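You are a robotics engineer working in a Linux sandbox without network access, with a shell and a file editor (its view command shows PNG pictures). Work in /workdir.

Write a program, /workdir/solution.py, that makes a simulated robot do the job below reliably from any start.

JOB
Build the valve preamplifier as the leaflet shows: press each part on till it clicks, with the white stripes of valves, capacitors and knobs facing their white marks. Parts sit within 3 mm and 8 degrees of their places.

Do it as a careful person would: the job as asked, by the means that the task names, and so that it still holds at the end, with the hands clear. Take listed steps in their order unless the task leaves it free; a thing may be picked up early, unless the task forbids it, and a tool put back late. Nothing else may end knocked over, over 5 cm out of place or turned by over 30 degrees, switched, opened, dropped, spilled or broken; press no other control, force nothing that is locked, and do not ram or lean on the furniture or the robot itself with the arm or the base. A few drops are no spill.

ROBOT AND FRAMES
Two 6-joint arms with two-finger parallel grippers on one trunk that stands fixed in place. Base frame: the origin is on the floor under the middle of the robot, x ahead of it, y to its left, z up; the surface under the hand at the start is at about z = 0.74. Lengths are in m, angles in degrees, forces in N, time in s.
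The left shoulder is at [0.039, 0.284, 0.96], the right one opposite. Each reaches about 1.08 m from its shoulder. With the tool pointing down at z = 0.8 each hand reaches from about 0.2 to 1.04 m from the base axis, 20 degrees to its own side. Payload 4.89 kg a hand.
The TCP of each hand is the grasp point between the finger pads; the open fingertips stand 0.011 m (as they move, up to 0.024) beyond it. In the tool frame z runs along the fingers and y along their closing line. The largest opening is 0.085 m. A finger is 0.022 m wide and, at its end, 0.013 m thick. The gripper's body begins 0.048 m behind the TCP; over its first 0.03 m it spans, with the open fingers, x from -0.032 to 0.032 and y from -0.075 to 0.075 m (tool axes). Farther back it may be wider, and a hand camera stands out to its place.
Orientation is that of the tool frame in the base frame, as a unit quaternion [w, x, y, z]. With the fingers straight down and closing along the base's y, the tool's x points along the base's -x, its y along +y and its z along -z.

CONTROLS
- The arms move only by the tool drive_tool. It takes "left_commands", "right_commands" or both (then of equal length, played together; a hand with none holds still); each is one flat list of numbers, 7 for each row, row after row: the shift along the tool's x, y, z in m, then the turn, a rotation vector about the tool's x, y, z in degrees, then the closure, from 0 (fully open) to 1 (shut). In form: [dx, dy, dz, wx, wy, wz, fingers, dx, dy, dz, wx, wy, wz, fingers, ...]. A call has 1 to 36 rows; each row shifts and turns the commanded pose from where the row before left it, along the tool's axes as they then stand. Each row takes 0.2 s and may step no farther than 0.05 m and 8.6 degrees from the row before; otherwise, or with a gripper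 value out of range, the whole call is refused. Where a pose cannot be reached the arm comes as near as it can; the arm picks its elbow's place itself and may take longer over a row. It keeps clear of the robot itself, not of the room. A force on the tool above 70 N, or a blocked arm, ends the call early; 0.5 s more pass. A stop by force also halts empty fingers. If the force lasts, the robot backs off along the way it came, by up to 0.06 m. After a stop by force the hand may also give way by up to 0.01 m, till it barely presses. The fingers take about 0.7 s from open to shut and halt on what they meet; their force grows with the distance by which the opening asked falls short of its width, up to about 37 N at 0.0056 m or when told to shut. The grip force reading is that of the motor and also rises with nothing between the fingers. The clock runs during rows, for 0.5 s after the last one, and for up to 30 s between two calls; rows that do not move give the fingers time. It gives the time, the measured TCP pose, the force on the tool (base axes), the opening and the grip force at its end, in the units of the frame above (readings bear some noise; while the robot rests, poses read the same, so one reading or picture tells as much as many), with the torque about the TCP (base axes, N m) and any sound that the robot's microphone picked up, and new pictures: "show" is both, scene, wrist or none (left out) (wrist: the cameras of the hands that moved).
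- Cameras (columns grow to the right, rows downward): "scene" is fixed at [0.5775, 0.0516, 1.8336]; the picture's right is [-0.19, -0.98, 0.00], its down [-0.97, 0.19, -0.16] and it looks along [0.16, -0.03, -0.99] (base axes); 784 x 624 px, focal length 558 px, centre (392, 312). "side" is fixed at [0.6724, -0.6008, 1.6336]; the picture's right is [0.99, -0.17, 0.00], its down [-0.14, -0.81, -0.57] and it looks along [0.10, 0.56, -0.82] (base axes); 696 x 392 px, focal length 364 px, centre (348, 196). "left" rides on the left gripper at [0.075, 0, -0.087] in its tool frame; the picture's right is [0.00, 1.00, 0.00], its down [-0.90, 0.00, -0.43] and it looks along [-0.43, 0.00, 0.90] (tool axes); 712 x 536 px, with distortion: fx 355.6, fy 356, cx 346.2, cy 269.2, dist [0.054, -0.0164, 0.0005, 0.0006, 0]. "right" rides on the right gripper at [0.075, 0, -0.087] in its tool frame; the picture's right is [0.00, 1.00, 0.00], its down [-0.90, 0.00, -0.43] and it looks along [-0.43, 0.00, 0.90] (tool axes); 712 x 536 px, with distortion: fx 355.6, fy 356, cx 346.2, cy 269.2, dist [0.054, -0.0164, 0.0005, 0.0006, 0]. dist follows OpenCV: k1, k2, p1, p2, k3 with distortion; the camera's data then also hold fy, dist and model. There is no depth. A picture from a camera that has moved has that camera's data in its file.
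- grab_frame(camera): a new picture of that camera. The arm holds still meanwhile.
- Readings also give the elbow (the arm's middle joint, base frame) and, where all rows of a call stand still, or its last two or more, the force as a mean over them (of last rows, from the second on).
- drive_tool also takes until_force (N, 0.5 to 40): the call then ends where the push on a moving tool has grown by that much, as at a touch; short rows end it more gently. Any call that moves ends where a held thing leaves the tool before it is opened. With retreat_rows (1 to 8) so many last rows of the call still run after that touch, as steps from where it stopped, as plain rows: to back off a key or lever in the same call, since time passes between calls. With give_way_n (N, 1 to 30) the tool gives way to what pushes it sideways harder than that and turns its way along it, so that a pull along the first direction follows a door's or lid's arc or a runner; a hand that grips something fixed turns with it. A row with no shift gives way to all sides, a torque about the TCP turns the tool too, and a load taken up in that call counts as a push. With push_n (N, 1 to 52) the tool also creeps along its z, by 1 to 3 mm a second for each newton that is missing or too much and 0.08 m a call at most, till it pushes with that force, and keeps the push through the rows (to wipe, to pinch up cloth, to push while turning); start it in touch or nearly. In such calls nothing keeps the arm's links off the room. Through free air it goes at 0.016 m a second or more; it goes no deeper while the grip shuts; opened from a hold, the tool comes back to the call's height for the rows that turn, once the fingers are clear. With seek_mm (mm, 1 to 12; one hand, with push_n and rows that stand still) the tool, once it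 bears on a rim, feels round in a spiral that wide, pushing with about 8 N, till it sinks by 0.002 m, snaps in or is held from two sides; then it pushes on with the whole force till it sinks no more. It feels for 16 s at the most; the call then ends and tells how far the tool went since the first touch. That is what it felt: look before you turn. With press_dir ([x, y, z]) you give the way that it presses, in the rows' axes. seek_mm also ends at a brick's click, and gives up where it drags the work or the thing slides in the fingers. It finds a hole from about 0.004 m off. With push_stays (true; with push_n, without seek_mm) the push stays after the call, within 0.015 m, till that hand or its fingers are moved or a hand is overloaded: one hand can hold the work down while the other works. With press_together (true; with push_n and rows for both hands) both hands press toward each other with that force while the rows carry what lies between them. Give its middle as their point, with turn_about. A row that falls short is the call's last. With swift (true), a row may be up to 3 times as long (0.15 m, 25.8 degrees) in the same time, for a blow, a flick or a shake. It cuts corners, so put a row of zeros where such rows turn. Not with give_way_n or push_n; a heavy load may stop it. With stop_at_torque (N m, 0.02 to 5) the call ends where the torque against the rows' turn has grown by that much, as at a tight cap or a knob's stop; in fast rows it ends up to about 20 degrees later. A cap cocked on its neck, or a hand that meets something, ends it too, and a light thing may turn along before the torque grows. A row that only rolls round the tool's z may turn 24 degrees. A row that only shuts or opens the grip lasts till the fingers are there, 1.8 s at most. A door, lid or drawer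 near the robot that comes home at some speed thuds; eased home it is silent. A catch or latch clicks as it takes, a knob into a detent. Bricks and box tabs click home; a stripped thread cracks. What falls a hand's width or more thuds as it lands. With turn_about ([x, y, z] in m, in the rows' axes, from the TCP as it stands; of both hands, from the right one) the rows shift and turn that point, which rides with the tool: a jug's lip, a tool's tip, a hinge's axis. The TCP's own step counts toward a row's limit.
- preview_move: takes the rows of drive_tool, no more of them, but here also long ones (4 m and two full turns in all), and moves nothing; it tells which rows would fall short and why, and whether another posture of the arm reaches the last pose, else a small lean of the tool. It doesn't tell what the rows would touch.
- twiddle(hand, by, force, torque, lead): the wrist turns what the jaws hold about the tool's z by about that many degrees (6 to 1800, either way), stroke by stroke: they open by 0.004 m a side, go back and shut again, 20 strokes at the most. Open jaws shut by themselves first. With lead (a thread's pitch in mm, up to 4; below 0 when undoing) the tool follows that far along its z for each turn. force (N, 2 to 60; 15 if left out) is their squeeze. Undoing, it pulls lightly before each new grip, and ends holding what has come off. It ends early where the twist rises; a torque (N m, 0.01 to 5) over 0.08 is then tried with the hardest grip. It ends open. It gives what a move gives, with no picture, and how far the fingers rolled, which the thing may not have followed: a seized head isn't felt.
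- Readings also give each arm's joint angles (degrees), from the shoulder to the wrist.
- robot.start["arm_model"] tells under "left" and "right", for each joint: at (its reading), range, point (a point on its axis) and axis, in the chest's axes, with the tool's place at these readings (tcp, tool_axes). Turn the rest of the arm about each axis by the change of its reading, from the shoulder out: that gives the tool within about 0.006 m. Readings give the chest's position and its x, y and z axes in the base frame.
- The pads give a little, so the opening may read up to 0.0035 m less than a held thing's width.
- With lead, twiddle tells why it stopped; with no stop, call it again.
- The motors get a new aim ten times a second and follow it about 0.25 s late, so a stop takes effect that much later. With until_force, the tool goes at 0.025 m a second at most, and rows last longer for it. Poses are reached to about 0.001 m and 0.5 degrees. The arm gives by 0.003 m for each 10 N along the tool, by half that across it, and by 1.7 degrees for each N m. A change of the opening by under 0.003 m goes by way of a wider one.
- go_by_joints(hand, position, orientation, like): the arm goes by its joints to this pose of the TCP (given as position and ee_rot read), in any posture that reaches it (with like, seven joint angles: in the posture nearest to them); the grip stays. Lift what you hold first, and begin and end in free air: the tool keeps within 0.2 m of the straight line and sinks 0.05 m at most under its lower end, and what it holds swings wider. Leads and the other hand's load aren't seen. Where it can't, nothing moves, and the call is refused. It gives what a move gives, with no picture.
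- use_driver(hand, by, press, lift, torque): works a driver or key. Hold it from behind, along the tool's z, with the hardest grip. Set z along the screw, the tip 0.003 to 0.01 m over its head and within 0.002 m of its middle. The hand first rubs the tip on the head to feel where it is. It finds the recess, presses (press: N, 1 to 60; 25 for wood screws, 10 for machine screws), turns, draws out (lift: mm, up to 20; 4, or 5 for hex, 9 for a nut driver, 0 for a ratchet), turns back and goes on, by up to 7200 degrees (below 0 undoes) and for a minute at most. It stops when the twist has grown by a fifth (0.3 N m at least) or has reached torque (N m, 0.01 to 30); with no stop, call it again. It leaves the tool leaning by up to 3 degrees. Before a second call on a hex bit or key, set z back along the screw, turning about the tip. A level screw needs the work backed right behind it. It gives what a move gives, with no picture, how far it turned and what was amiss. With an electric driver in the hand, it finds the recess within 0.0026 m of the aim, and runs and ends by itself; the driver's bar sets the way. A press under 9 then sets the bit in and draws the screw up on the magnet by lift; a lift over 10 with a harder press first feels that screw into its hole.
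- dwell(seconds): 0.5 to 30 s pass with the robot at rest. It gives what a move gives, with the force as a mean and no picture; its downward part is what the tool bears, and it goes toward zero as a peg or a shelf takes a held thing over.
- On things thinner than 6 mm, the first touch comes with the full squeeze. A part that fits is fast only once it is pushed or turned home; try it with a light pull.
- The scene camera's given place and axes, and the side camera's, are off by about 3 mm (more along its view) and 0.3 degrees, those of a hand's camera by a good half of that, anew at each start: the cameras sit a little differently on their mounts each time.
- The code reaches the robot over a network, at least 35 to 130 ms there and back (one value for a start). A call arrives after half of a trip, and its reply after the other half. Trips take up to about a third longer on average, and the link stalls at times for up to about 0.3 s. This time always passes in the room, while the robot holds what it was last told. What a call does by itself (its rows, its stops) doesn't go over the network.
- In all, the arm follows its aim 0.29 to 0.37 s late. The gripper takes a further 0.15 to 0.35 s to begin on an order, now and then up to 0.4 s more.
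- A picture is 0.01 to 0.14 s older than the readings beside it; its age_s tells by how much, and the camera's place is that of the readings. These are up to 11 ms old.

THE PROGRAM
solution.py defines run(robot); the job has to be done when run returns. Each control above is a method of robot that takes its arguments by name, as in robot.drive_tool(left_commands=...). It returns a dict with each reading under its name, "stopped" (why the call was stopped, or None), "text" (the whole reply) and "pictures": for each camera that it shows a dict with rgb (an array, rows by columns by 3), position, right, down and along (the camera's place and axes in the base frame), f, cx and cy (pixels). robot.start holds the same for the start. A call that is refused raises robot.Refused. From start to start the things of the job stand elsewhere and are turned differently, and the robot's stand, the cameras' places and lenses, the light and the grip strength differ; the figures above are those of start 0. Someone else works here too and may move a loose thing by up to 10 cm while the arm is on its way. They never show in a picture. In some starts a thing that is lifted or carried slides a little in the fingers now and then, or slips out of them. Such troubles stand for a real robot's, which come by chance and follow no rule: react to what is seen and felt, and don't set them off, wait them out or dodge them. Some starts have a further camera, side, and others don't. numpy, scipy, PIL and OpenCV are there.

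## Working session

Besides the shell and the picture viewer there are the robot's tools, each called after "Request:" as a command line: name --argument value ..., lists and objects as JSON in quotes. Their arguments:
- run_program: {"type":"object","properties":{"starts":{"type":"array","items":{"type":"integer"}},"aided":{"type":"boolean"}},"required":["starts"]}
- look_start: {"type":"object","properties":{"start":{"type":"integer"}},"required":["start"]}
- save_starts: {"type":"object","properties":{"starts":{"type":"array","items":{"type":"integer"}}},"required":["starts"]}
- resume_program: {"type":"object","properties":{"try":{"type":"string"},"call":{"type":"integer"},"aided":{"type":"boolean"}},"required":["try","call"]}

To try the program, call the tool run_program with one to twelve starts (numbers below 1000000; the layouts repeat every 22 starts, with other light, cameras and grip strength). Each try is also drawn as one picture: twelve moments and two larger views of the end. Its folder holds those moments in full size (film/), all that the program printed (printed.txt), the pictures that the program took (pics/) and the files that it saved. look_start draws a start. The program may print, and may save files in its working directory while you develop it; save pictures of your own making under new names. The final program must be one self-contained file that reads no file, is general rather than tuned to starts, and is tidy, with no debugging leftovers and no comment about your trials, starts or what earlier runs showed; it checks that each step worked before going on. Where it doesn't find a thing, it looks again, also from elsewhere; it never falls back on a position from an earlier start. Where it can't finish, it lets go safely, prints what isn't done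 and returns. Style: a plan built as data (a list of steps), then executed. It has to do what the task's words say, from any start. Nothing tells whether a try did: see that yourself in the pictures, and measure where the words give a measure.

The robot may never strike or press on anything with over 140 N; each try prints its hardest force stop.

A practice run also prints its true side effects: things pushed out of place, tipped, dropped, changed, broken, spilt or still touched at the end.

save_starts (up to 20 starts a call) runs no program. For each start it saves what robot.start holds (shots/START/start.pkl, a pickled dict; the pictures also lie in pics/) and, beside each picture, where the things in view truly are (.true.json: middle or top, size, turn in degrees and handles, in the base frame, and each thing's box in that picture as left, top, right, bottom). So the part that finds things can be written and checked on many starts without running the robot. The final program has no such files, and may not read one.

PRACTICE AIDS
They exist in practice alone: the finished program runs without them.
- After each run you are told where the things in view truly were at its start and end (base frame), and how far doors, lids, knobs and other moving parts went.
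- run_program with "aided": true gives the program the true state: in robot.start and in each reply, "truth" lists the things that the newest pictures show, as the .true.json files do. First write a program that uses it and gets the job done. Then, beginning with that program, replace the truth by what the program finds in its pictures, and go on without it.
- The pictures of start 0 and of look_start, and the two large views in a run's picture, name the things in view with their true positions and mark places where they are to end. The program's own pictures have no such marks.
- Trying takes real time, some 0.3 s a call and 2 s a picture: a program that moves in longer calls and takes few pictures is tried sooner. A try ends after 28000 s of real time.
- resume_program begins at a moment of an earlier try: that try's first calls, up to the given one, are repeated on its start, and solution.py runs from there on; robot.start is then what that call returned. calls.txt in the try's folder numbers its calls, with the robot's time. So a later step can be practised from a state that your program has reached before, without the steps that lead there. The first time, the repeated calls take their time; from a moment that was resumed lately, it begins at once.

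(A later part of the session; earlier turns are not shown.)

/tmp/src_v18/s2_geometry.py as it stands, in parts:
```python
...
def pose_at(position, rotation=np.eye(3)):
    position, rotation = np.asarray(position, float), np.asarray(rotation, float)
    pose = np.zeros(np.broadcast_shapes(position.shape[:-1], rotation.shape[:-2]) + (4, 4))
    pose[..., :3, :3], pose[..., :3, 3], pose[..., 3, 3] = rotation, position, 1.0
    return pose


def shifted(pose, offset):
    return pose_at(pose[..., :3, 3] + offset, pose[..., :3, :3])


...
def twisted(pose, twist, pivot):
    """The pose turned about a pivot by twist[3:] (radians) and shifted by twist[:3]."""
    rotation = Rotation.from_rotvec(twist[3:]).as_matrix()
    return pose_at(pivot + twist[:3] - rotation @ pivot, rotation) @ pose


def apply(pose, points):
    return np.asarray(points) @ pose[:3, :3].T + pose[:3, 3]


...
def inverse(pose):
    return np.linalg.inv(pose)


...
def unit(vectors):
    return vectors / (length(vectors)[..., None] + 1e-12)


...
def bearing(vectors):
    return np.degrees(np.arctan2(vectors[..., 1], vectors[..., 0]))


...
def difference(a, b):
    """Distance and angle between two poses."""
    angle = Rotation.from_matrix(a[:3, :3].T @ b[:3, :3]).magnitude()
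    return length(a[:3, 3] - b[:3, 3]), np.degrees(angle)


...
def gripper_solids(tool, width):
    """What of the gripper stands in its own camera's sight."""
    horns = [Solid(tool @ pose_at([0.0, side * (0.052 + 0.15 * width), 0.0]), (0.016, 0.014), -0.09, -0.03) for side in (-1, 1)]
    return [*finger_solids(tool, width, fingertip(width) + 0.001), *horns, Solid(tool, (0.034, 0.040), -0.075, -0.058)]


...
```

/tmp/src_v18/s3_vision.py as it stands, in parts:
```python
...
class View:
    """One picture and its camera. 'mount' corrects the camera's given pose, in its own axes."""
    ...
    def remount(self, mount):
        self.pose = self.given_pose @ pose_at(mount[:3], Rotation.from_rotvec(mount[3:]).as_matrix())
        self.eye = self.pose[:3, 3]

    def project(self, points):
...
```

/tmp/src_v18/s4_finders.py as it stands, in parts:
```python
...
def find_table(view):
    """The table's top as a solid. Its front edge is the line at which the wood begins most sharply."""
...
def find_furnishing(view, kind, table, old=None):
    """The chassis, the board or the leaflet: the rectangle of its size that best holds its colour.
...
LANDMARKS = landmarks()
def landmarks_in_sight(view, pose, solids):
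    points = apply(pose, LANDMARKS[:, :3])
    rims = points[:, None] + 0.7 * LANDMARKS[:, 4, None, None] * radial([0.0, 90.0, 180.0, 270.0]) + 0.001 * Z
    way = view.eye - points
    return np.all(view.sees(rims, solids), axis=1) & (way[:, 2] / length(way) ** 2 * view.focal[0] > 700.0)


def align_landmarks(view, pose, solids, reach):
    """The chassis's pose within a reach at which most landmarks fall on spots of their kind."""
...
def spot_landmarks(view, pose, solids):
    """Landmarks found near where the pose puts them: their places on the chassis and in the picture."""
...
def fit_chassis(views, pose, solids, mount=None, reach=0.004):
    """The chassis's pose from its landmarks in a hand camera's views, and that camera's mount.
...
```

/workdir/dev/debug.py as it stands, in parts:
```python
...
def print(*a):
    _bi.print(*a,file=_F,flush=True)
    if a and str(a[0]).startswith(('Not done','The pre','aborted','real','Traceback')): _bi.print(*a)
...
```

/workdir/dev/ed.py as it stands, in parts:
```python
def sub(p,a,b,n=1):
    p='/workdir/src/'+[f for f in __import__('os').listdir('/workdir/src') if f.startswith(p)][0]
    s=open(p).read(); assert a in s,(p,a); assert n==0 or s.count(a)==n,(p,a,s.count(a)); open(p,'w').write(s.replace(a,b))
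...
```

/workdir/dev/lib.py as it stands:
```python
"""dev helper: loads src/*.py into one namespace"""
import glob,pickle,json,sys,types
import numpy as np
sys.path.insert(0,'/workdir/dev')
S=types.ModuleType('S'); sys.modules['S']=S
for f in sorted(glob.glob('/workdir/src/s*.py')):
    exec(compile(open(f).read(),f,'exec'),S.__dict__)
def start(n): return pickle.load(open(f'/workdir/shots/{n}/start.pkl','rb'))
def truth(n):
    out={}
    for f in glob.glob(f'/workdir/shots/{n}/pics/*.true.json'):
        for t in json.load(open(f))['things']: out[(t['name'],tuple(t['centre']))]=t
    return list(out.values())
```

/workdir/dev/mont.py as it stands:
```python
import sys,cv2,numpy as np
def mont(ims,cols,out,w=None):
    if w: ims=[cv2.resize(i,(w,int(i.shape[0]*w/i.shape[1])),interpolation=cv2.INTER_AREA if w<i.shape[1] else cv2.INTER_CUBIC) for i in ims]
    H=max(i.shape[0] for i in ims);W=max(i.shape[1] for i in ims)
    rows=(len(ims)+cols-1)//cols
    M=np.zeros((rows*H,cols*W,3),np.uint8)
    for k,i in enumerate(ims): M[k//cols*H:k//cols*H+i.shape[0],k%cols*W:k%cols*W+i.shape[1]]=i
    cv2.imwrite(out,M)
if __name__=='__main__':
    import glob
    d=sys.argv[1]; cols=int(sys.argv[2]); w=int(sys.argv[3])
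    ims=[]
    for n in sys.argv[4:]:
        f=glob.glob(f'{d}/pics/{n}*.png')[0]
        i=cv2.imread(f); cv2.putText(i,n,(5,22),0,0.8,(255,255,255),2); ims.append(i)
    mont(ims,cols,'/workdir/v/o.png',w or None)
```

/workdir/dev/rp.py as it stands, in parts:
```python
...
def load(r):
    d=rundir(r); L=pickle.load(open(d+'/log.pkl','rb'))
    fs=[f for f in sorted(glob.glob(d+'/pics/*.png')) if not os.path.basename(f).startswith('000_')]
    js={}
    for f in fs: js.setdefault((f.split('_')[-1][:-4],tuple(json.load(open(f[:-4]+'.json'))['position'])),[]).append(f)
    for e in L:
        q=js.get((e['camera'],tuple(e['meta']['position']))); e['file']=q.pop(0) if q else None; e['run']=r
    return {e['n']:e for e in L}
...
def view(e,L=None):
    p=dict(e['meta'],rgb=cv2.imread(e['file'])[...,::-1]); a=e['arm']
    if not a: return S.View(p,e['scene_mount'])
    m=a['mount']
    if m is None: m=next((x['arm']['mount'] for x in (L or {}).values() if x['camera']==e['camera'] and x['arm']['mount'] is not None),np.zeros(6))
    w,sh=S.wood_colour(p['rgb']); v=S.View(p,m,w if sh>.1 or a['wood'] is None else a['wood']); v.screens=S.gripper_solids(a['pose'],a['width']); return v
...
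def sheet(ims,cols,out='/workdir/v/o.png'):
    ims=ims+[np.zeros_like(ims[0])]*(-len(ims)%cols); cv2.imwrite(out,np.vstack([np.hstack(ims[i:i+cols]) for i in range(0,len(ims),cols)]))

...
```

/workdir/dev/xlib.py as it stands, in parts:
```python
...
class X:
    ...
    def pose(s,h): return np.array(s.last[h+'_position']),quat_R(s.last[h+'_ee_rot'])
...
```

View /workdir/v/o1.png

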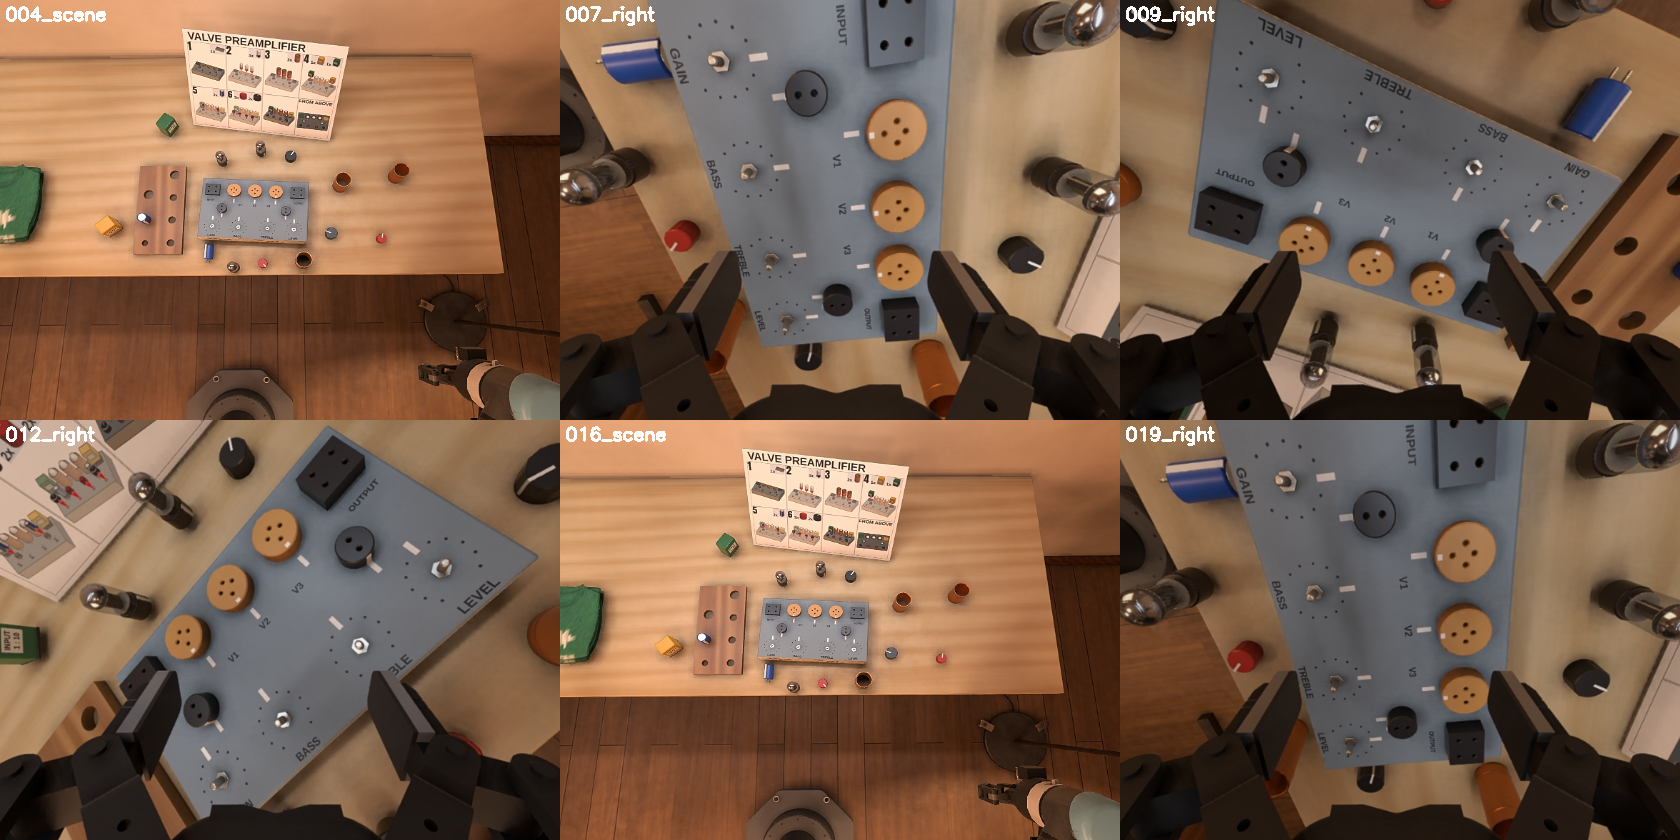

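```bash
cd /workdir; sed -n 1,190p src/s4*; dev/dv <<'E'
from rp import *
d='/workdir/runs/025_start210/pics/'
def V(f,mount=np.zeros(6)):
    m=json.load(open(d+f+'.json')); return S.View(dict(m,rgb=cv2.imread(d+f+'.png')[...,::-1]),mount)
for f in ['004_scene','016_scene']:
    v=V(f); t=S.find_table(v); c=S.find_furnishing(v,S.CHASSIS,t)
    print(f,c.pose[:3,3].round(4),S.bearing(c.pose[:3,0]))
    for g in (['007_right','009_right','012_right'],):
        vs=[V(x) for x in g]
        p,m=S.fit_chassis(vs,c.pose,[],reach=.016); print(p if p is None else (p[:3,3].round(4),S.bearing(p[:3,0])),m)
E
```

```text
# ------------------------------------------------------------------ finding the big things

def find_table(view):
    """The table's top as a solid. Its front edge is the line at which the wood begins most sharply."""
    step, best = 0.005, (-np.inf, None)
    grid = np.pad(square_grid(0.7, step), ((0, 0), (0, 0), (0, 1)))[:, 90:191]
    for yaw in np.arange(-15.0, 15.1, 1.0):
        frame = pose_at([0.6, 0.0, TABLE], turn(Z, yaw))
        seen = view.sees(apply(frame, grid))
        wood = (sample(view.likeness('wood'), view.project(apply(frame, grid))) * seen).sum(axis=0) / (seen.sum(axis=0) + 20)
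        rise = np.convolve(wood, np.r_[np.ones(6), -np.ones(6)], 'valid')
        if rise.max() > best[0]:
            best = rise.max(), frame @ pose_at([grid[0, rise.argmax() + 6, 0] - step / 2 + TABLE_HALF[0], 0.0, 0.0])
    return Solid(best[1], TABLE_HALF, -0.2, 0.2)


def table_mask(view, table, heights=(0.0, 0.06), margin=0.02):
    """The pixels that show the table, or may show something that stands on it."""
    pixels = np.stack(np.meshgrid(*(np.arange(1.5, size, 4.0) for size in view.size)), axis=-1)
    mask = np.any([table.distance(view.on_level(pixels, TABLE + height)) < margin for height in heights], axis=0)
    return cv2.resize(mask.astype(np.float32), tuple(view.size), interpolation=cv2.INTER_NEAREST) * view.usable


def find_furnishing(view, kind, table, old=None):
    """The chassis, the board or the leaflet: the rectangle of its size that best holds its colour.

    Where it was seen before and still fits there, the old sighting stands.
    """
    likeness = view.likeness(kind.colour) * (view.usable if kind is LEAFLET else table_mask(view, table))
    size = int(2 * kind.half[1] * view.scale(view.on_level(view.middle, TABLE)))
    if kind is LEAFLET:
        likeness = cv2.morphologyEx(likeness, cv2.MORPH_CLOSE, np.ones((5, 5)))
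        for contour in cv2.findContours((likeness > 0.5).astype(np.uint8), cv2.RETR_EXTERNAL, cv2.CHAIN_APPROX_SIMPLE)[0]:
            cv2.fillPoly(likeness, [contour], 1.0)
    peak = cv2.minMaxLoc(cv2.blur(likeness, (size, size), borderType=cv2.BORDER_CONSTANT))[3]
    lean = LEAFLET_LEAN if kind is LEAFLET else 0.0
    stance = pose_at(kind.half[1] * np.sin(np.radians(lean)) * Z, turn(X, lean))
    grid = square_grid(kind.half[0] + 0.016, 0.008).reshape(-1, 2)
    over = (np.abs(grid) - kind.half).max(axis=1)
    is_used = (over < 0.016) & ((over > -0.024) | (np.arange(len(grid)) % 3 == 0))
    face, is_inner = apply(stance, np.c_[grid, np.full(len(grid), kind.height)][is_used]), over[is_used] < 0.0
    score, place, yaw = 0.0, view.on_level(np.array(peak), TABLE + face[:, 2].mean()) - face[:, 2].mean() * Z, -90.0
    for step, spread, count in ((0.024, 36.0 if lean else 90.0, 19), (0.009, 9.0, 7), (0.003, 3.0, 7)):
        places, tries = place + np.pad(square_grid(3.5 * step, step).reshape(-1, 2), ((0, 0), (0, 1))), []
        for angle in yaw + np.linspace(-spread, spread, count):
            points = face @ turn(Z, angle).T + places[:, None]
            seen, values = view.sees(points), sample(likeness, view.project(points))
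            inner, border = ((values * seen)[:, part].sum(axis=1) / (seen[:, part].sum(axis=1) + 10)
                             for part in (is_inner, ~is_inner))
            best = np.argmax(inner - 0.5 * border)
            tries.append(((inner - 0.5 * border)[best], places[best], angle))
        score, place, yaw = max(tries, key=lambda item: item[0])
    if score < 0.3:
        return old
    fits = [snap_to_edges(view, kind, pose_at(place, turn(Z, yaw + flip)) @ stance, LEVEL_FREEDOM)
            for flip in ((0.0,) if lean else (0.0, 180.0))]
    if old:
        score, pose = min(fits, key=lambda fit: difference(fit[1], old.pose)[1])
        if difference(pose, old.pose)[0] < 0.012 or snap_to_edges(view, kind, old.pose, 0.3 * LEVEL_FREEDOM)[0] > score - 0.05:
            old.seen_from = min(old.seen_from, length(place - view.eye))
            return old
        fits = [(score, pose)]
    elif kind is CHASSIS:
        back_row = [[x, BACK_ROW + y, SOCKET_TOP] for x in np.arange(-0.135, 0.135, 0.004) for y in (-0.008, 0.008)]
        fits = [(-sample(likeness, view.project(apply(pose, back_row))).mean(), pose) for _, pose in fits]
    return Thing(kind, max(fits, key=lambda fit: fit[0])[1], length(place - view.eye))


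class Ground:
    """A map of the table in cells of 0.01 m, which tells where big things stand that are none of the kit's."""

    def __init__(self, table):
        ticks = (np.arange(0.015 - half, half, 0.01) for half in TABLE_HALF)
        self.cells = apply(table.pose, np.stack(np.meshgrid(*ticks, [0.0]), axis=-1)[:, :, 0])
        self.is_bare, self.is_covered = np.zeros((2, *self.cells.shape[:2]), bool)

    def enter(self, view, solids):
        is_seen = view.sees(self.cells, solids) & (unit(view.eye - self.cells)[..., 2] > 0.4)
        is_foreign = sample(view.likeness('foreign'), view.project(self.cells)) > 0.5
        self.is_bare |= is_seen & ~is_foreign
        self.is_covered |= is_seen & is_foreign

    def clutter(self):
        patches = cv2.morphologyEx((self.is_covered & ~self.is_bare).astype(np.uint8), cv2.MORPH_OPEN, np.ones((3, 3)))
        count, labels = cv2.connectedComponents(patches)
        boxes = []
        for cells in (self.cells[labels == index] for index in range(1, count)):
            if len(cells) > 50:
                middle, sides, yaw = cv2.minAreaRect(cells[:, :2].astype(np.float32))
                boxes.append(Solid(pose_at([*middle, TABLE], turn(Z, yaw)), np.array(sides) / 2 + 0.005, 0.0, 0.07))
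        return boxes


# ------------------------------------------------------------------ the chassis's print and holes

def landmarks():
    """Rows of: place on the chassis, sign of its contrast, half its window, least and greatest area."""
    dot, hole, mark = (-1.0, 0.0045, 1.5e-6, 9e-6), (-1.0, 0.0042, 4e-6, 20e-6), (1.0, 0.009, 30e-6, 60e-6)
    rows = []
    for step in PLAN:
        seat = np.array(step.seat)
        if step.kind is VALVE:
            rows.append((seat[0], 0.0226, DECK + 0.0003, *mark))
            rows += [(*(seat + [x, y, 0.0]), *hole) for x, y in ((0.007, 0), (-0.007, 0), (0, 0.0055), (0, -0.0085))]
        elif step.kind in KNOBS:
            rows.append((seat[0], -0.0314, DECK + 0.0003, *mark))
            rows += [(*(seat + 0.021 * radial(BACK + 27.0 * n))[:2], DECK, *dot) for n in range(-5, 6) if n]
    return np.array(rows)


LANDMARKS = landmarks()


def landmarks_in_sight(view, pose, solids):
    points = apply(pose, LANDMARKS[:, :3])
    rims = points[:, None] + 0.7 * LANDMARKS[:, 4, None, None] * radial([0.0, 90.0, 180.0, 270.0]) + 0.001 * Z
    way = view.eye - points
    return np.all(view.sees(rims, solids), axis=1) & (way[:, 2] / length(way) ** 2 * view.focal[0] > 700.0)


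def align_landmarks(view, pose, solids, reach):
    """The chassis's pose within a reach at which most landmarks fall on spots of their kind."""
    chosen = LANDMARKS[landmarks_in_sight(view, pose, solids)]
    if len(chosen) < 5:
        return pose
    logs, middle = np.log(view.rgb.mean(axis=2) + 10.0), apply(pose, chosen[:, :3]).mean(axis=0)
    blur = 0.001 * view.scale(middle)
    spots = np.clip(cv2.GaussianBlur(logs, (0, 0), blur) - cv2.GaussianBlur(logs, (0, 0), 3 * blur), -0.08, 0.08)
    shifts = np.pad(square_grid(reach, 0.001).reshape(-1, 2), ((0, 0), (0, 1)))
    best = -np.inf, pose
    for yaw in np.linspace(-1.0, 1.0, 7) * reach / 0.35:
        turned = twisted(pose, np.r_[np.zeros(5), yaw], middle)
        scores = sample(spots, view.project(apply(turned, chosen[:, :3]) + shifts[:, None])) @ chosen[:, 3]
        if scores.max() > best[0]:
            best = scores.max(), shifted(turned, shifts[scores.argmax()])
    return best[1]


def spot_landmarks(view, pose, solids):
    """Landmarks found near where the pose puts them: their places on the chassis and in the picture."""
    step, grey, places, pixels = 0.0002, view.rgb.mean(axis=2), [], []
    for *place, sign, reach, least, most in LANDMARKS[landmarks_in_sight(view, pose, solids)]:
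        grid = view.project(apply(pose, place + np.pad(square_grid(reach, step), ((0, 0), (0, 0), (0, 1)))))
        patch = sample(grey, grid)
        contrast = sign * (patch - np.median(patch))
        if contrast.max() < 10.0:
            continue
        _, labels, stats, _ = cv2.connectedComponentsWithStats((contrast > 0.5 * contrast.max()).astype(np.uint8))
        spot = labels == 1 + np.argmax(stats[1:, cv2.CC_STAT_AREA])
        if least < spot.sum() * step ** 2 < most and spot.sum() == spot[1:-1, 1:-1].sum():
            places.append(place)
            pixels.append(grid[spot].mean(axis=0))
    return np.reshape(places, (-1, 3)), np.reshape(pixels, (-1, 2))


def fit_chassis(views, pose, solids, mount=None, reach=0.004):
    """The chassis's pose from its landmarks in a hand camera's views, and that camera's mount.

    Without a mount given, it is worked out too. The pose is None where too few landmarks fit.
    """
    is_free, mount = mount is None, np.zeros(6) if mount is None else mount
    guesses = [align_landmarks(view, pose, solids, reach) for view in views]
    pose = guesses[0]
    for _ in range(2):
        spots = [spot_landmarks(view, guess, solids) for view, guess in zip(views, guesses)]
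        if min(len(places) for places, _ in spots) < 5:
            return None, mount

        def moved(values):
            return spun(shifted(pose, [0.001 * values[0], 0.001 * values[1], 0.0]), 0.5 * values[2])

        def misses(values):
            for view in views:
                view.remount(0.001 * values[3:] if is_free else mount)
            return np.concatenate([(view.project(apply(moved(values), places)) - pixels).ravel()
                                   for view, (places, pixels) in zip(views, spots)] + [0.1 * values])

        values = least_squares(misses, np.r_[np.zeros(3), 1000 * mount][:9 if is_free else 3],
                               loss='soft_l1', f_scale=0.3).x
        errors = length(misses(values)[:-len(values)].reshape(-1, 2))
        pose, mount = moved(values), 0.001 * values[3:] if is_free else mount
        guesses = [pose] * len(views)
    expected = sum(landmarks_in_sight(view, pose, solids).sum() for view in views)
    return (pose if np.sum(errors < 1.0) >= max(5, 0.4 * expected) else None), mount


# ------------------------------------------------------------------ finding the parts

SURE, NEW, FOUND, LOST = 0.75, 0.62, 0.52, 0.42      # the matches at which a part is trusted, believed, confirmed and given up

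004_scene [ 0.7987 -0.1032  0.74  ] -93.42337484240085
None [0. 0. 0. 0. 0. 0.]
016_scene [ 0.7987 -0.103   0.74  ] -93.41564566108923
None [0. 0. 0. 0. 0. 0.]
```

```bash
cd /workdir; ls runs/025_start210/pics | sed -n 19,30p; dev/dv <<'E'
from rp import *
d='/workdir/runs/025_start210/pics/'
def V(f,mount=np.zeros(6)):
    m=json.load(open(d+f+'.json')); return S.View(dict(m,rgb=cv2.imread(d+f+'.png')[...,::-1]),mount)
v=V('004_scene'); t=S.find_table(v); c=S.find_furnishing(v,S.CHASSIS,t)
fs=sorted(os.path.basename(f)[:-4] for f in glob.glob(d+'*_right.png'))[1:7]
for f in fs:
    v=V(f); g=S.align_landmarks(v,c.pose,[],.016); pl,px=S.spot_landmarks(v,g,[])
    print(f,S.landmarks_in_sight(v,c.pose,[]).sum(),len(pl),(1000*(g-c.pose)[:3,3]).round(1),S.bearing(g[:3,0]))
E
```

```text
019_right.json
019_right.png
021_right.json
021_right.png
024_right.json
024_right.png
029_left.json
029_left.png
031_left.json
031_left.png
034_left.json
034_left.png
007_right 59 44 [0.  2.4 0. ] -92.55029629743959
009_right 59 7 [16. -6.  0.] -93.42337484240085
012_right 59 3 [ 12. -16.   0.] -93.42337484240085
019_right 59 42 [0.  1.4 0. ] -92.55029629743959
021_right 59 0 [-12.  -13.6   0. ] -92.55029629743959
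024_right 59 3 [  4.9 -16.2   0. ] -96.04261047728461
```

```bash
cd /workdir; cat runs/025_start210/pics/009_right.json; echo; cat runs/025_start210/pics/007_right.json; dev/dv <<'E'
from rp import *
d='/workdir/runs/025_start210/pics/'
def V(f,mount=np.zeros(6)):
    m=json.load(open(d+f+'.json')); return S.View(dict(m,rgb=cv2.imread(d+f+'.png')[...,::-1]),mount)
v=V('004_scene'); t=S.find_table(v); c=S.find_furnishing(v,S.CHASSIS,t)
fs=sorted(os.path.basename(f)[:-4] for f in glob.glob(d+'*_right.png'))[1:7]
ims=[]
for f in fs:
    v=V(f); im=cv2.imread(d+f+'.png')
    for p in v.project(S.apply(c.pose,S.LANDMARKS[:,:3])): cv2.circle(im,(int(p[0]),int(p[1])),2,(0,255,0),-1)
    cv2.putText(im,f,(5,20),0,.6,(255,255,255),2); ims.append(cv2.resize(im,(600,452)))
sheet(ims,3)
E
```

```text
{"position": [0.7088, -0.1358, 0.9933], "right": [-0.3399, 0.9405, -0.0005], "down": [0.8492, 0.3071, 0.4296], "along": [0.4042, 0.1456, -0.903], "f": 355.6, "cx": 346.2, "cy": 269.2, "fy": 356.0, "dist": [0.054, -0.0164, 0.0005, 0.0006, 0], "model": "radial", "age_s": 0.097}
{"position": [0.8169, -0.01, 0.9926], "right": [0.985, -0.1725, -0.0023], "down": [-0.1548, -0.8896, 0.4299], "along": [-0.0763, -0.423, -0.9029], "f": 355.6, "cx": 346.2, "cy": 269.2, "fy": 356.0, "dist": [0.054, -0.0164, 0.0005, 0.0006, 0], "model": "radial", "age_s": 0.117}
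```

View /workdir/v/o.png

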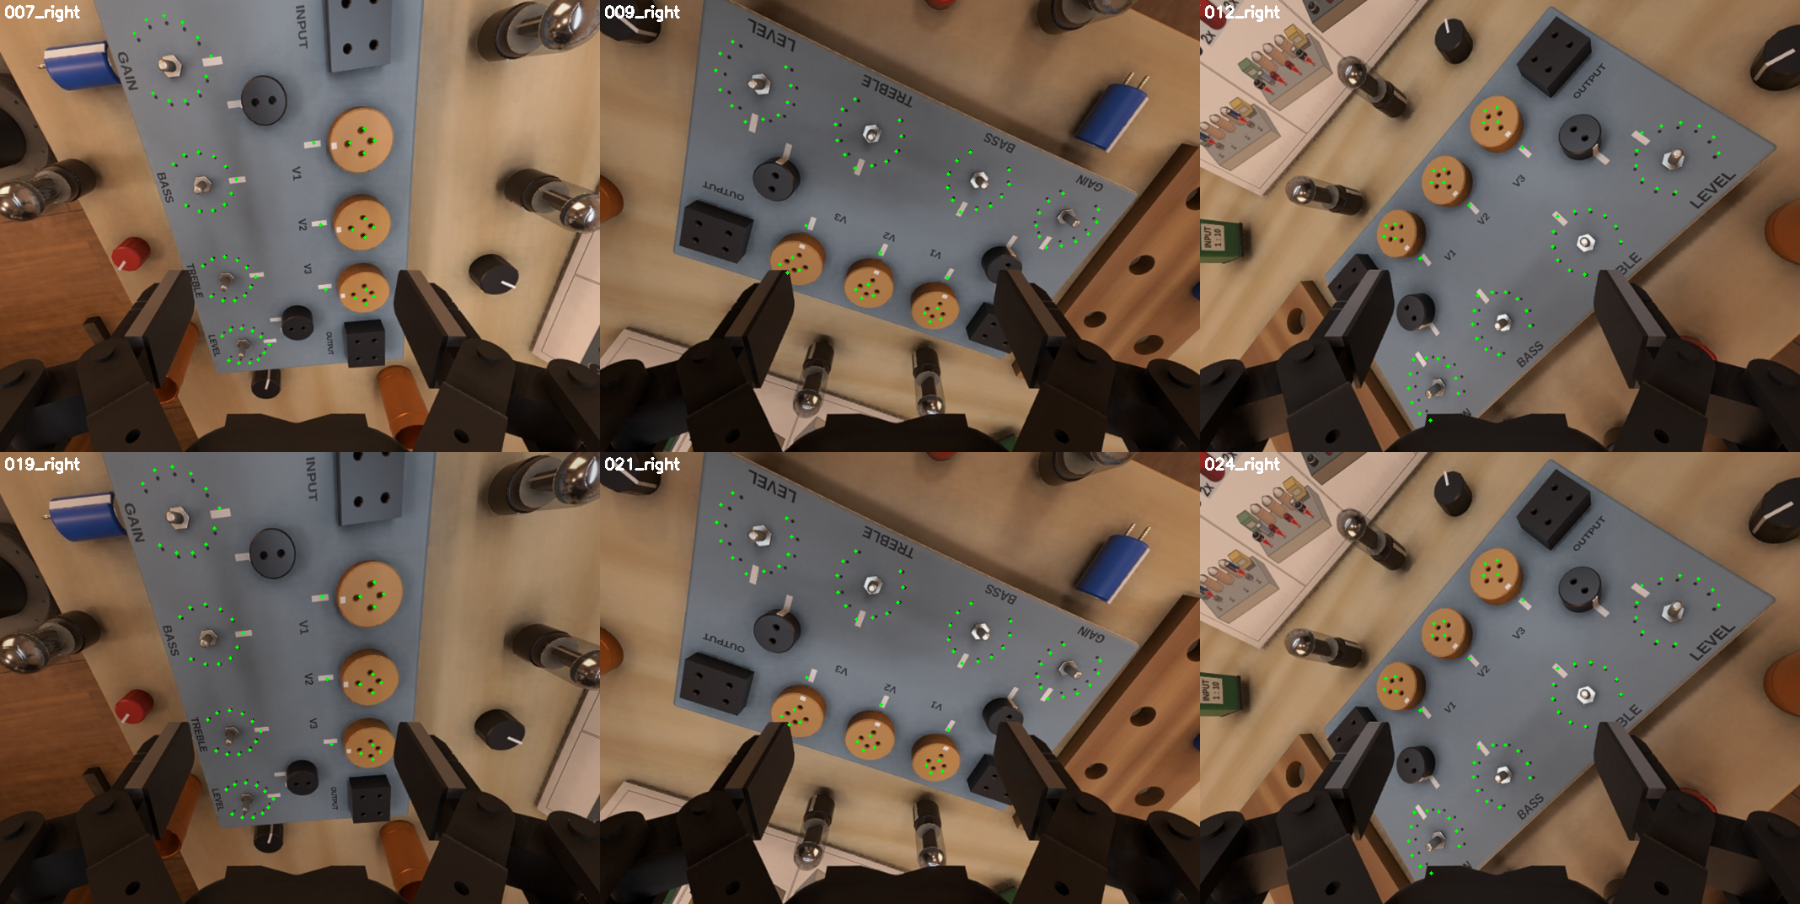

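```bash
cd /workdir; sed -n 1,135p src/s3*; cat src/s7*; ls -d runs/*/pics | wc -l; df -h /workdir | tail -1
```

```text
# ------------------------------------------------------------------ pictures

def is_neutral_dark(red, blue, light):
    return (ramp(-light, 0.28, 0.55) * ramp(-red, -0.30, -0.15) * ramp(blue, -0.45, -0.25)
            * ramp(-blue, -0.55, -0.42) * ramp(red + 0.9 * blue, -0.35, -0.2))


# How like a colour a pixel is, from its log ratios red/green and blue/green and its log
# brightness, each taken against the table's wood.
COLOURS = {
    'blue': lambda red, blue, light: ramp(blue, 0.40, 0.54),
    'bluish': lambda red, blue, light: ramp(blue, 0.30, 0.38),
    'navy': lambda red, blue, light: np.maximum(ramp(blue, 0.40, 0.54), ramp(-light - red, 0.85, 1.15)),
    'green': lambda red, blue, light: ramp(-red - 0.9 * blue, 0.12, 0.26) * ramp(-red, 0.15, 0.3),
    'red': lambda red, blue, light: ramp(red + blue, 0.22, 0.4) * ramp(red, 0.1, 0.25),
    'yellow': lambda red, blue, light: (ramp(-blue - 1.5 * red, 0.1, 0.28) * ramp(-blue, 0.1, 0.25)
                                        * ramp(red, -0.2, -0.1) * ramp(light, -1.5, -1.1)),
    'copper': lambda red, blue, light: ramp(red + 0.12 * blue, 0.17, 0.27) * ramp(-red - blue, -0.25, -0.1),
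    'dark': is_neutral_dark,
    'shade': lambda red, blue, light: ramp(-light, 0.35, 0.6),
    'grey': lambda red, blue, light: ramp(blue, 0.15, 0.28) * ramp(-blue, -0.60, -0.48),
    'steel': lambda red, blue, light: ramp(blue, 0.22, 0.29) * ramp(-blue, -0.55, -0.45) * ramp(light, -0.7, -0.45),
    'paper': lambda red, blue, light: ramp(blue, 0.09, 0.14) * ramp(-blue, -0.30, -0.26) * ramp(light, 0.0, 0.1),
    'teak': lambda red, blue, light: ramp(red + 0.6 * blue, 0.035, 0.075) * ramp(-red, -0.35, -0.25),
    'foreign': lambda red, blue, light: ramp(np.hypot(red, blue), 0.2, 0.3),
    'wood': lambda red, blue, light: ramp(-np.hypot(red, blue), -0.22, -0.12) * ramp(light, -0.65, -0.45),
}


def wood_colour(rgb):
    """The table's colour in a picture (logs of r, g, b) and the share of the picture that shows it."""
    logs = np.log(rgb[::3, ::3].reshape(-1, 3) + 4.0)
    red, blue = logs[:, 0] - logs[:, 1], logs[:, 2] - logs[:, 1]
    wood = (red > 0.12) & (red < 0.42) & (blue > -0.62) & (blue < -0.26) & (logs[:, 1] > np.log(90.0))
    return (np.median(logs[wood], axis=0) if wood.any() else np.log([190.0, 142.0, 96.0])), wood.mean()


class View:
    """One picture and its camera. 'mount' corrects the camera's given pose, in its own axes."""

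    def __init__(self, picture, mount=np.zeros(6), wood=None):
        self.rgb = np.asarray(picture['rgb'], np.float32)
        self.size = np.array(self.rgb.shape[1::-1])
        axes = np.stack([picture['right'], picture['down'], picture['along']], axis=1)
        self.given_pose = pose_at(picture['position'], axes)
        self.focal = np.array([picture['f'], picture.get('fy', picture['f'])])
        self.middle = np.array([picture['cx'], picture['cy']]) - 0.5
        self.distortion = np.array(picture.get('dist', np.zeros(5)), float)
        self.wood = wood_colour(self.rgb)[0] if wood is None else wood
        self.screens = []                                   # solids of the robot that block the sight
        self.usable = np.ones(self.rgb.shape[:2], np.float32)
        self.maps = {}
        self.remount(mount)

    def remount(self, mount):
        self.pose = self.given_pose @ pose_at(mount[:3], Rotation.from_rotvec(mount[3:]).as_matrix())
        self.eye = self.pose[:3, 3]

    def project(self, points):
        inner = local(self.pose, points)
        depth = np.maximum(inner[..., 2], 1e-3)
        x, y = np.clip(inner[..., 0] / depth, -1.6, 1.6), np.clip(inner[..., 1] / depth, -1.6, 1.6)
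        k1, k2, p1, p2, k3 = self.distortion
        square = x * x + y * y
        gain = 1 + square * (k1 + square * (k2 + square * k3))
        return self.middle + self.focal * np.stack([x * gain + 2 * p1 * x * y + p2 * (square + 2 * x * x),
                                                    y * gain + 2 * p2 * x * y + p1 * (square + 2 * y * y)], axis=-1)

    def on_level(self, pixels, height):
        """Where the rays through these pixels meet a level plane."""
        flat = (np.reshape(pixels, (-1, 1, 2)) - self.middle) / self.focal
        flat = cv2.undistortPoints(flat, np.eye(3), self.distortion).reshape(-1, 2)
        rays = np.c_[flat, np.ones(len(flat))] @ self.pose[:3, :3].T
        points = self.eye + rays * ((height - self.eye[2]) / np.minimum(rays[:, 2], -1e-3))[:, None]
        return points.reshape(np.shape(pixels)[:-1] + (3,))

    def scale(self, point):
        """Pixels to the metre at a point."""
        return self.focal[0] / max(local(self.pose, point)[2], 0.03)

    def spread(self, point):
        """How loosely the view fixes a place on a level: the covariance of its x and y."""
        way = unit(point - self.eye)
        ahead = unit(way[:2])
        return (0.004 * length(point - self.eye)) ** 2 * (np.eye(2) + (1.0 / (way[2] ** 6 + 1e-3) - 1.0) * np.outer(ahead, ahead))

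    def likeness(self, colour):
        if colour not in self.maps:
            logs = np.log(cv2.GaussianBlur(self.rgb, (0, 0), 0.6) + 4.0) - self.wood.astype(np.float32)
            red, green, blue = np.moveaxis(logs, -1, 0)
            self.maps[colour] = COLOURS[colour](red - green, blue - green, green).astype(np.float32)
        return self.maps[colour]

    def slopes(self):
        """The picture's gradients along columns and rows, as shares of its local brightness."""
        if 'slopes' not in self.maps:
            smooth = cv2.GaussianBlur(self.rgb, (0, 0), 0.8)
            level = 8.0 * (cv2.GaussianBlur(self.rgb.mean(axis=2), (0, 0), 2.0)[..., None] + 30.0)
            self.maps['slopes'] = [cv2.Sobel(smooth, cv2.CV_32F, *order) / level for order in ((1, 0), (0, 1))]
        return self.maps['slopes']

    def edge_strength(self, pixels, normals):
        along_x, along_y = (sample(slope, pixels) for slope in self.slopes())
        return length(along_x * normals[..., :1] + along_y * normals[..., 1:])

    def sees(self, points, solids=()):
        pixels = self.project(points)
        seen = np.all((pixels > 3) & (pixels < self.size - 4), axis=-1) & (sample(self.usable, pixels) > 0.5)
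        middle = points.reshape(-1, 3).mean(axis=0)
        spread, way = length(points - middle).max(), unit(middle - self.eye)
        for solid in (*self.screens, *solids):
            if length(cross(solid.centre - self.eye, way)) < spread + length(solid.half):
                seen &= ~solid.hides(self.eye, points)
        return seen

    def blot(self, mask, solids, margin=0.002):
        """Clears the mask where these solids show, and gives it back."""
        for solid in solids:
            hull = cv2.convexHull(self.project(solid.skin(0.02)).round().astype(np.int32))
            cv2.fillConvexPoly(mask, hull, 0)
            cv2.polylines(mask, [hull], True, 0, 2 * int(np.ceil(margin * self.scale(solid.centre))))
        return mask


def sample(image, pixels):
    """The image's values at pixel positions, in an array of any shape."""
    flat = np.asarray(pixels, np.float32).reshape(-1, 2)
    grid = np.zeros((len(flat) // 128 + 1, 128, 2), np.float32)
    grid.reshape(-1, 2)[:len(flat)] = flat
    values = cv2.remap(image, grid, None, cv2.INTER_LINEAR, borderMode=cv2.BORDER_REPLICATE)
    return values.reshape((-1,) + image.shape[2:])[:len(flat)].reshape(np.shape(pixels)[:-1] + image.shape[2:])


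def square_grid(reach, step):
    ticks = np.arange(-int(reach / step), int(reach / step) + 1) * step
# ------------------------------------------------------------------ driving an arm

STRIDE, SWIVEL, MOST_ROWS = 0.046, 8.0, 36       # the most that a row shifts and turns, and rows to a call
TOUCH, PULL = 4.0, 9.0                           # the forces at which a guarded move and a light pull end
GIVE = 0.0007                                    # how far the arm gives for each newton that it presses with


def paced(effort):
    """Shares of a way, one for each row, that begin and end gently; 'effort' is its length in full rows."""
    count = int(np.ceil(effort)) + 2
    speeds = np.minimum(np.minimum(np.arange(count) + 1, count - np.arange(count)), 3)
    return np.cumsum(speeds) / speeds.sum()


def between(start, goal, shares):
    """Poses on the straight way from one pose to another."""
    twist = Rotation.from_matrix(start[:3, :3].T @ goal[:3, :3]).as_rotvec()
    return pose_at(start[:3, 3] + shares[:, None] * (goal[:3, 3] - start[:3, 3]),
                   start[:3, :3] @ Rotation.from_rotvec(shares[:, None] * twist).as_matrix())


def effort_of(start, goal):
    return np.max(np.array(difference(start, goal)) / (STRIDE, SWIVEL))


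class Arm:
    """One arm with its gripper and its camera."""

    def __init__(self, robot, hand):
        self.robot, self.hand = robot, hand
        self.mount = self.wood = None          # what is known of its camera
        self.leg = self.load = None            # the carry that it is on, and the part's pose in the tool's frame
        self.has_clicked = False
        self.pops = []                         # the tool's pose and width each time that a part was heard to pop loose
        self.read(robot.start)
        self.opening = self.width

    def read(self, reply):
        w, x, y, z = reply[f'{self.hand}_ee_rot']
        self.pose = pose_at(reply[f'{self.hand}_position'], Rotation.from_quat([x, y, z, w]).as_matrix())
        self.joints = np.delete(reply[f'{self.hand}_joint angles'], 2)
        self.width, self.force = reply[f'{self.hand}_width'], np.array(reply[f'{self.hand}_contact_force'])
        self.stop = reply.get('stopped') or ''
        for sound in re.findall('snap|click|pop', str(reply.get('heard'))):
            self.has_clicked = sound != 'pop'
            if sound == 'pop':
                self.pops.append((self.pose, self.width))

    @property
    def is_parked(self):
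        return difference(self.pose, parking(self.hand))[0] < 0.02

    @property
    def load_skin(self):
        return Thing(self.leg.part.kind, self.load).skin(0.02) if self.leg else np.zeros((0, 3))

    def follow(self, poses, **options):
        """Drives the tool through the poses, a row to each; tells whether it went all the way."""
        steps = inverse(np.array([self.pose, *poses[:-1]])) @ poses
        closure = np.clip(1.0 - self.opening / FULL_OPENING, 0.0, 1.0)
        rows = np.c_[steps[:, :3, 3], Rotation.from_matrix(steps[:, :3, :3]).as_rotvec(degrees=True), np.full(len(steps), closure)]
        for first in range(0, len(rows), MOST_ROWS):
            reply = self.robot.drive_tool(**{f'{self.hand}_commands': rows[first:first + MOST_ROWS].ravel().tolist()}, **options)
            self.read(reply)
            if self.stop:
                return False
        return True

    def glide(self, *goals, **options):
        """Moves the tool straight to each pose in turn; tells whether it went all the way."""
        ways = [between(start, goal, paced(effort_of(start, goal))) for start, goal in zip((self.pose, *goals), goals)]
        return self.follow(np.concatenate(ways), **options)

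    def feel_along(self, goal, force=TOUCH):
        """Moves slowly to a pose, or till the tool touches something."""
        count = int(np.ceil(max(2.0 * effort_of(self.pose, goal), 1.0)))
        self.follow(between(self.pose, goal, np.arange(1, count + 1) / count), until_force=force)

    def come_down(self, goal):
        """Feels its way down to a pose from right above it; tells whether it got there."""
        above = shifted(goal, (self.pose[2, 3] - goal[2, 3]) * Z)
        if np.any(np.array(difference(self.pose, above)) > (0.0025, 3.0)):
            self.glide(above)
        self.feel_along(goal)
        return self.pose[2, 3] - goal[2, 3] < (0.003 if self.stop else 0.007)

    def rise(self):
        self.glide(shifted(self.pose, HOVER * Z))

    def settle(self, goal):
        """Takes out what is left of a move's error."""
        for _ in range(3):
            if np.all(np.array(difference(self.pose, goal)) < (0.0009, 0.6)):
                break
            self.follow([goal])

    def travel(self, goal, solids):
        """Moves through free air, round the solids."""
        path = plan_path(self.hand, self.pose, goal, max(self.width, self.opening), solids, self.load_skin)
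        tools = forward_kinematics(self.hand, path)[0]
        efforts = np.cumsum([0.0] + [effort_of(*pair) + 1e-6 for pair in zip(tools, tools[1:])])
        joints = np.stack([np.interp(paced(efforts[-1]) * efforts[-1], efforts, column) for column in path.T], axis=1)
        has_arrived = self.follow([*forward_kinematics(self.hand, joints)[0], goal])
        if not has_arrived or np.any(np.array(difference(self.pose, goal)) > (0.008, 3.0)):
            raise Setback(f'the {self.hand} arm was stopped on its way')

    def set_opening(self, opening):
        self.opening = opening
        self.follow([self.pose])

    def is_closed_on(self, grip):
        return -0.0045 < self.width - grip.width < 0.003

    def height_over(self, place):
        """How far above a place the held part is, unless it has slid in the fingers."""
        return (self.pose @ self.load)[2, 3] - place[2, 3]

    def push_home(self, force):
        """Presses straight down, feeling round for the hole; tells whether the part has found it."""
        self.follow([self.pose], push_n=force, seek_mm=5.0, press_dir=(-self.pose[2, :3]).tolist())
        return self.has_clicked or 'it sank' in self.stop

    def bear_down(self, force, depth):
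        """Presses a part that has found its hole straight down by a depth, and eases off again."""
        goal = shifted(self.pose, -(depth + GIVE * force) * Z)
        self.feel_along(goal, force)
        if not self.stop:
            self.follow([self.pose] * 3)
            self.glide(shifted(self.pose, 0.85 * (self.pose[2, 3] - goal[2, 3]) * Z))

    def draw_out(self, height):
        """Lifts the gripped part with no more than a light pull; tells whether it came."""
        self.follow([self.pose] * 3)
        return self.glide(shifted(self.pose, height * Z), until_force=PULL + max(self.force[2], 0.0)) or self.width < 0.01

    def look(self):
        picture = self.robot.grab_frame(camera=self.hand)['pictures'][self.hand]
        wood, share = wood_colour(picture['rgb'])
        if share > 0.1 or self.wood is None:
            self.wood = wood
        view = View(picture, np.zeros(6) if self.mount is None else self.mount, self.wood)
        view.screens = gripper_solids(self.pose, self.width)
        return view
66
/dev/vda        252G  4.9G   77G   6% /
```

```bash
cd /workdir; grep -n "CAMERA\|def gripper_solids" -A1 src/s2* | head -20; cat > dev/t_cal.py <<'E'
"""calibration triples of all runs: mounts found and robustness to further mount errors"""
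from rp import *
import sys
from scipy.spatial.transform import Rotation as Rot
CAM=S.pose_at([.075,0,-.087],np.array([[0,1,0],[-.9029,0,-.4298],[-.4298,0,.9029]]).T)
def pic(f): return dict(json.load(open(f[:-4]+'.json')),rgb=cv2.imread(f)[...,::-1])
def handview(p,extra):
    v=S.View(p); tool=v.given_pose@S.inverse(CAM); v.screens=S.gripper_solids(tool,.085)
    v.given_pose=v.given_pose@S.pose_at(extra[:3],Rot.from_rotvec(extra[3:]).as_matrix()); v.remount(np.zeros(6)); return v
def triples():
    for d in sorted(glob.glob('/workdir/runs/0*/pics')):
        fs=[f for f in sorted(glob.glob(d+'/*.png')) if not os.path.basename(f).startswith('000')]
        sc=[f for f in fs if f.endswith('scene.png')]
        if not sc: continue
        v=S.View(pic(sc[0])); c=S.find_furnishing(v,S.CHASSIS,S.find_table(v))
        for hand in ('right','left'):
            yield d.split('/')[-2],hand,c.pose,[f for f in fs if f.endswith(hand+'.png')][:3]
if __name__=='__main__':
    if not os.path.exists('/tmp/triples.pkl'): pickle.dump(list(triples()),open('/tmp/triples.pkl','wb'))
    T=pickle.load(open('/tmp/triples.pkl','rb')); sd=float(sys.argv[1]); rng=np.random.default_rng(int(sys.argv[2])); bad=0; M=[]; t0=time.time()
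    for name,hand,pose,fs in T:
        extra=sd*rng.normal(size=6)*[.001,.001,.002,.002,.002,.002]
        vs=[handview(pic(f),extra) for f in fs]
        p,m=S.fit_chassis(vs,pose,[],reach=.016)
        if p is None: bad+=1; print('fail',name,hand,(1000*extra).round(1))
        else: M.append(np.r_[1000*m,1000*(p-pose)[:2,3],S.difference(p,pose)[1]])
    M=np.array(M); print(len(T),'bad',bad,'sd',M.std(axis=0).round(1),'min',M.min(axis=0).round(1),'max',M.max(axis=0).round(1),'%.2f s each'%((time.time()-t0)/len(T)))
E
dev/dv t_cal.py 0 0; (dev/dv t_cal.py 1 1 > /tmp/a.txt & dev/dv t_cal.py 1.5 2 > /tmp/b.txt; wait; cat /tmp/a.txt /tmp/b.txt)
```

```text
217:CAMERA_SEAT, CAMERA_AXIS = np.array([0.075, 0.0, -0.087]), np.array([-0.4307, 0.0, 0.9025])
218-DOWNWARD = np.diag([1.0, -1.0, -1.0])
--
300:def gripper_solids(tool, width):
301-    """What of the gripper stands in its own camera's sight."""
fail 025_start210 right [-0.  0. -0. -0. -0. -0.]
128 bad 1 sd [1.2 1.1 2.2 2.5 2.5 4.3 3.9 4.5 0.2] min [ -2.7  -2.1  -6.   -7.2  -6.5  -9.9 -12.7  -9.4   0. ] max [ 2.8  2.9  4.7  5.2  7.4 14.3  9.2 10.1  1. ] 1.87 s each
fail 022_start165 left [ 0.5 -1.1  3.7  4.  -2.1  0.7]
fail 023_start184 right [ 1.2 -1.  -4.6  1.5 -2.4 -0.7]
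fail 025_start201 left [-0.3  1.7 -3.8 -0.9  1.9 -1.8]
128 bad 3 sd [1.6 1.5 2.7 3.2 3.3 4.9 3.8 4.5 0.2] min [ -3.3  -4.1  -7.2 -10.8  -8.5 -12.1 -12.7  -9.4   0. ] max [ 5.   4.4  6.6  7.5  9.  18.6  9.2  9.5  1. ] 1.53 s each
fail 018_start156 right [-1.5  1.2  6.2 -4.9 -5.2 -4.5]
fail 022_start165 right [-0.3 -1.1  1.7  5.9  0.6 -3.4]
fail 022_start165 left [ 2.2 -2.8  1.5 -1.7  2.8 -2.5]
fail 022_start177 right [ 0.3 -1.6  3.6 -1.8  0.3  2.1]
fail 023_start180 left [-2.   1.4 -6.  -6.5 -0.4  0. ]
fail 023_start183 right [-1.5 -1.9  3.8  2.4 -3.7  5.3]
fail 023_start184 right [ 0.1  0.4 -7.7  1.7  1.9 -1.4]
fail 023_start187 left [-0.3  2.2 -5.1 -1.7 -2.9 -4.5]
fail 025_start204 right [-0.9 -1.2  5.3  2.6 -3.4 -2.5]
fail 025_start211 right [-0.3  0.2  4.   3.6  0.5 -2.3]
128 bad 10 sd [1.9 1.8 3.  3.9 3.9 4.8 3.8 4.4 0.2] min [ -4.2  -5.1  -9.1  -9.8  -8.9 -12.4 -12.7  -9.4   0. ] max [ 4.7  4.9  5.8 11.9  9.1 12.9  9.2  9.5  1. ] 1.53 s each
```

```bash
cd /workdir; cat dev/ed.py; python3 - <<'E'
import sys; sys.path.insert(0,'/workdir/dev')
from ed import *
sub('s4','''def align_landmarks(view, pose, solids, reach):
    """The chassis's pose within a reach at which most landmarks fall on spots of their kind."""''','''def align_landmarks(view, pose, solids, reach, depths):
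    """The chassis's pose, within a reach and at one of these shifts along the sight, at which most landmarks fall on their spots."""''')
sub('s4','''    for yaw in np.linspace(-1.0, 1.0, 7) * reach / 0.35:
        turned = twisted(pose, np.r_[np.zeros(5), yaw], middle)
''','''    for yaw, depth in itertools.product(np.linspace(-1.0, 1.0, 7) * min(reach / 0.35, 0.036), depths):
        turned = twisted(pose, np.r_[depth * unit(middle - view.eye), 0.0, 0.0, yaw], middle)
''')
sub('s4','''    guesses = [align_landmarks(view, pose, solids, reach) for view in views]
    pose = guesses[0]
''','''    guesses = [align_landmarks(view, pose, solids, reach, np.linspace(-0.012, 0.012, 7) if is_free else [0.0]) for view in views]
    pose = shifted(guesses[0], (pose - guesses[0])[2, 3] * Z)
''')
E
grep -n "def twisted" -A6 src/s2*
sed -i 's/p,m=S.fit_chassis(vs,pose,\[\],reach=.016)/true=pose; pose=S.spun(S.shifted(pose,np.r_[sd*.003*rng.normal(size=2),0]),sd*.3*rng.normal()); p,m=S.fit_chassis(vs,pose,[],reach=float(sys.argv[3])); pose=true/' dev/t_cal.py
(dev/dv t_cal.py 0 1 .024 > /tmp/a.txt & dev/dv t_cal.py 1.5 2 .024 > /tmp/b.txt; wait; cat /tmp/a.txt /tmp/b.txt)
```

```text
def sub(p,a,b,n=1):
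    p='/workdir/src/'+[f for f in __import__('os').listdir('/workdir/src') if f.startswith(p)][0]
    s=open(p).read(); assert a in s,(p,a); assert n==0 or s.count(a)==n,(p,a,s.count(a)); open(p,'w').write(s.replace(a,b))
def block(p,start,end,new):
    p='/workdir/src/'+[f for f in __import__('os').listdir('/workdir/src') if f.startswith(p)][0]
    s=open(p).read(); i=s.index(start); j=s.index(end,i+1) if end else len(s); open(p,'w').write(s[:i]+new+s[j:])
25:def twisted(pose, twist, pivot):
26-    """The pose turned about a pivot by twist[3:] (radians) and shifted by twist[:3]."""
27-    rotation = Rotation.from_rotvec(twist[3:]).as_matrix()
28-    return pose_at(pivot + twist[:3] - rotation @ pivot, rotation) @ pose
29-
30-
31-def apply(pose, points):
Still running in the background as job /tmp/bash_jobs.1000/08ea925e6400 (pid 6007).
```

```bash
cat /tmp/a.txt /tmp/b.txt
```

```text
128 bad 0 sd [1.2 1.1 2.2 2.5 2.5 4.3 3.8 4.5 0.2] min [ -2.7  -2.1  -6.8  -7.3  -6.5  -9.8 -12.7  -9.4   0. ] max [ 2.8  3.   4.7  5.1  7.4 14.3  9.2 10.1  1. ] 5.11 s each
fail 022_start172 left [-0.7 -2.1 -2.6  0.   1.  -2.7]
128 bad 1 sd [2.1 2.  3.7 4.2 3.9 5.5 3.7 4.5 0.2] min [ -5.6  -6.1 -10.4  -9.9 -10.5 -10.5 -12.1  -9.4   0. ] max [ 6.1  4.6  8.  11.9  7.7 20.   9.2 10.1  1. ] 5.12 s each
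```

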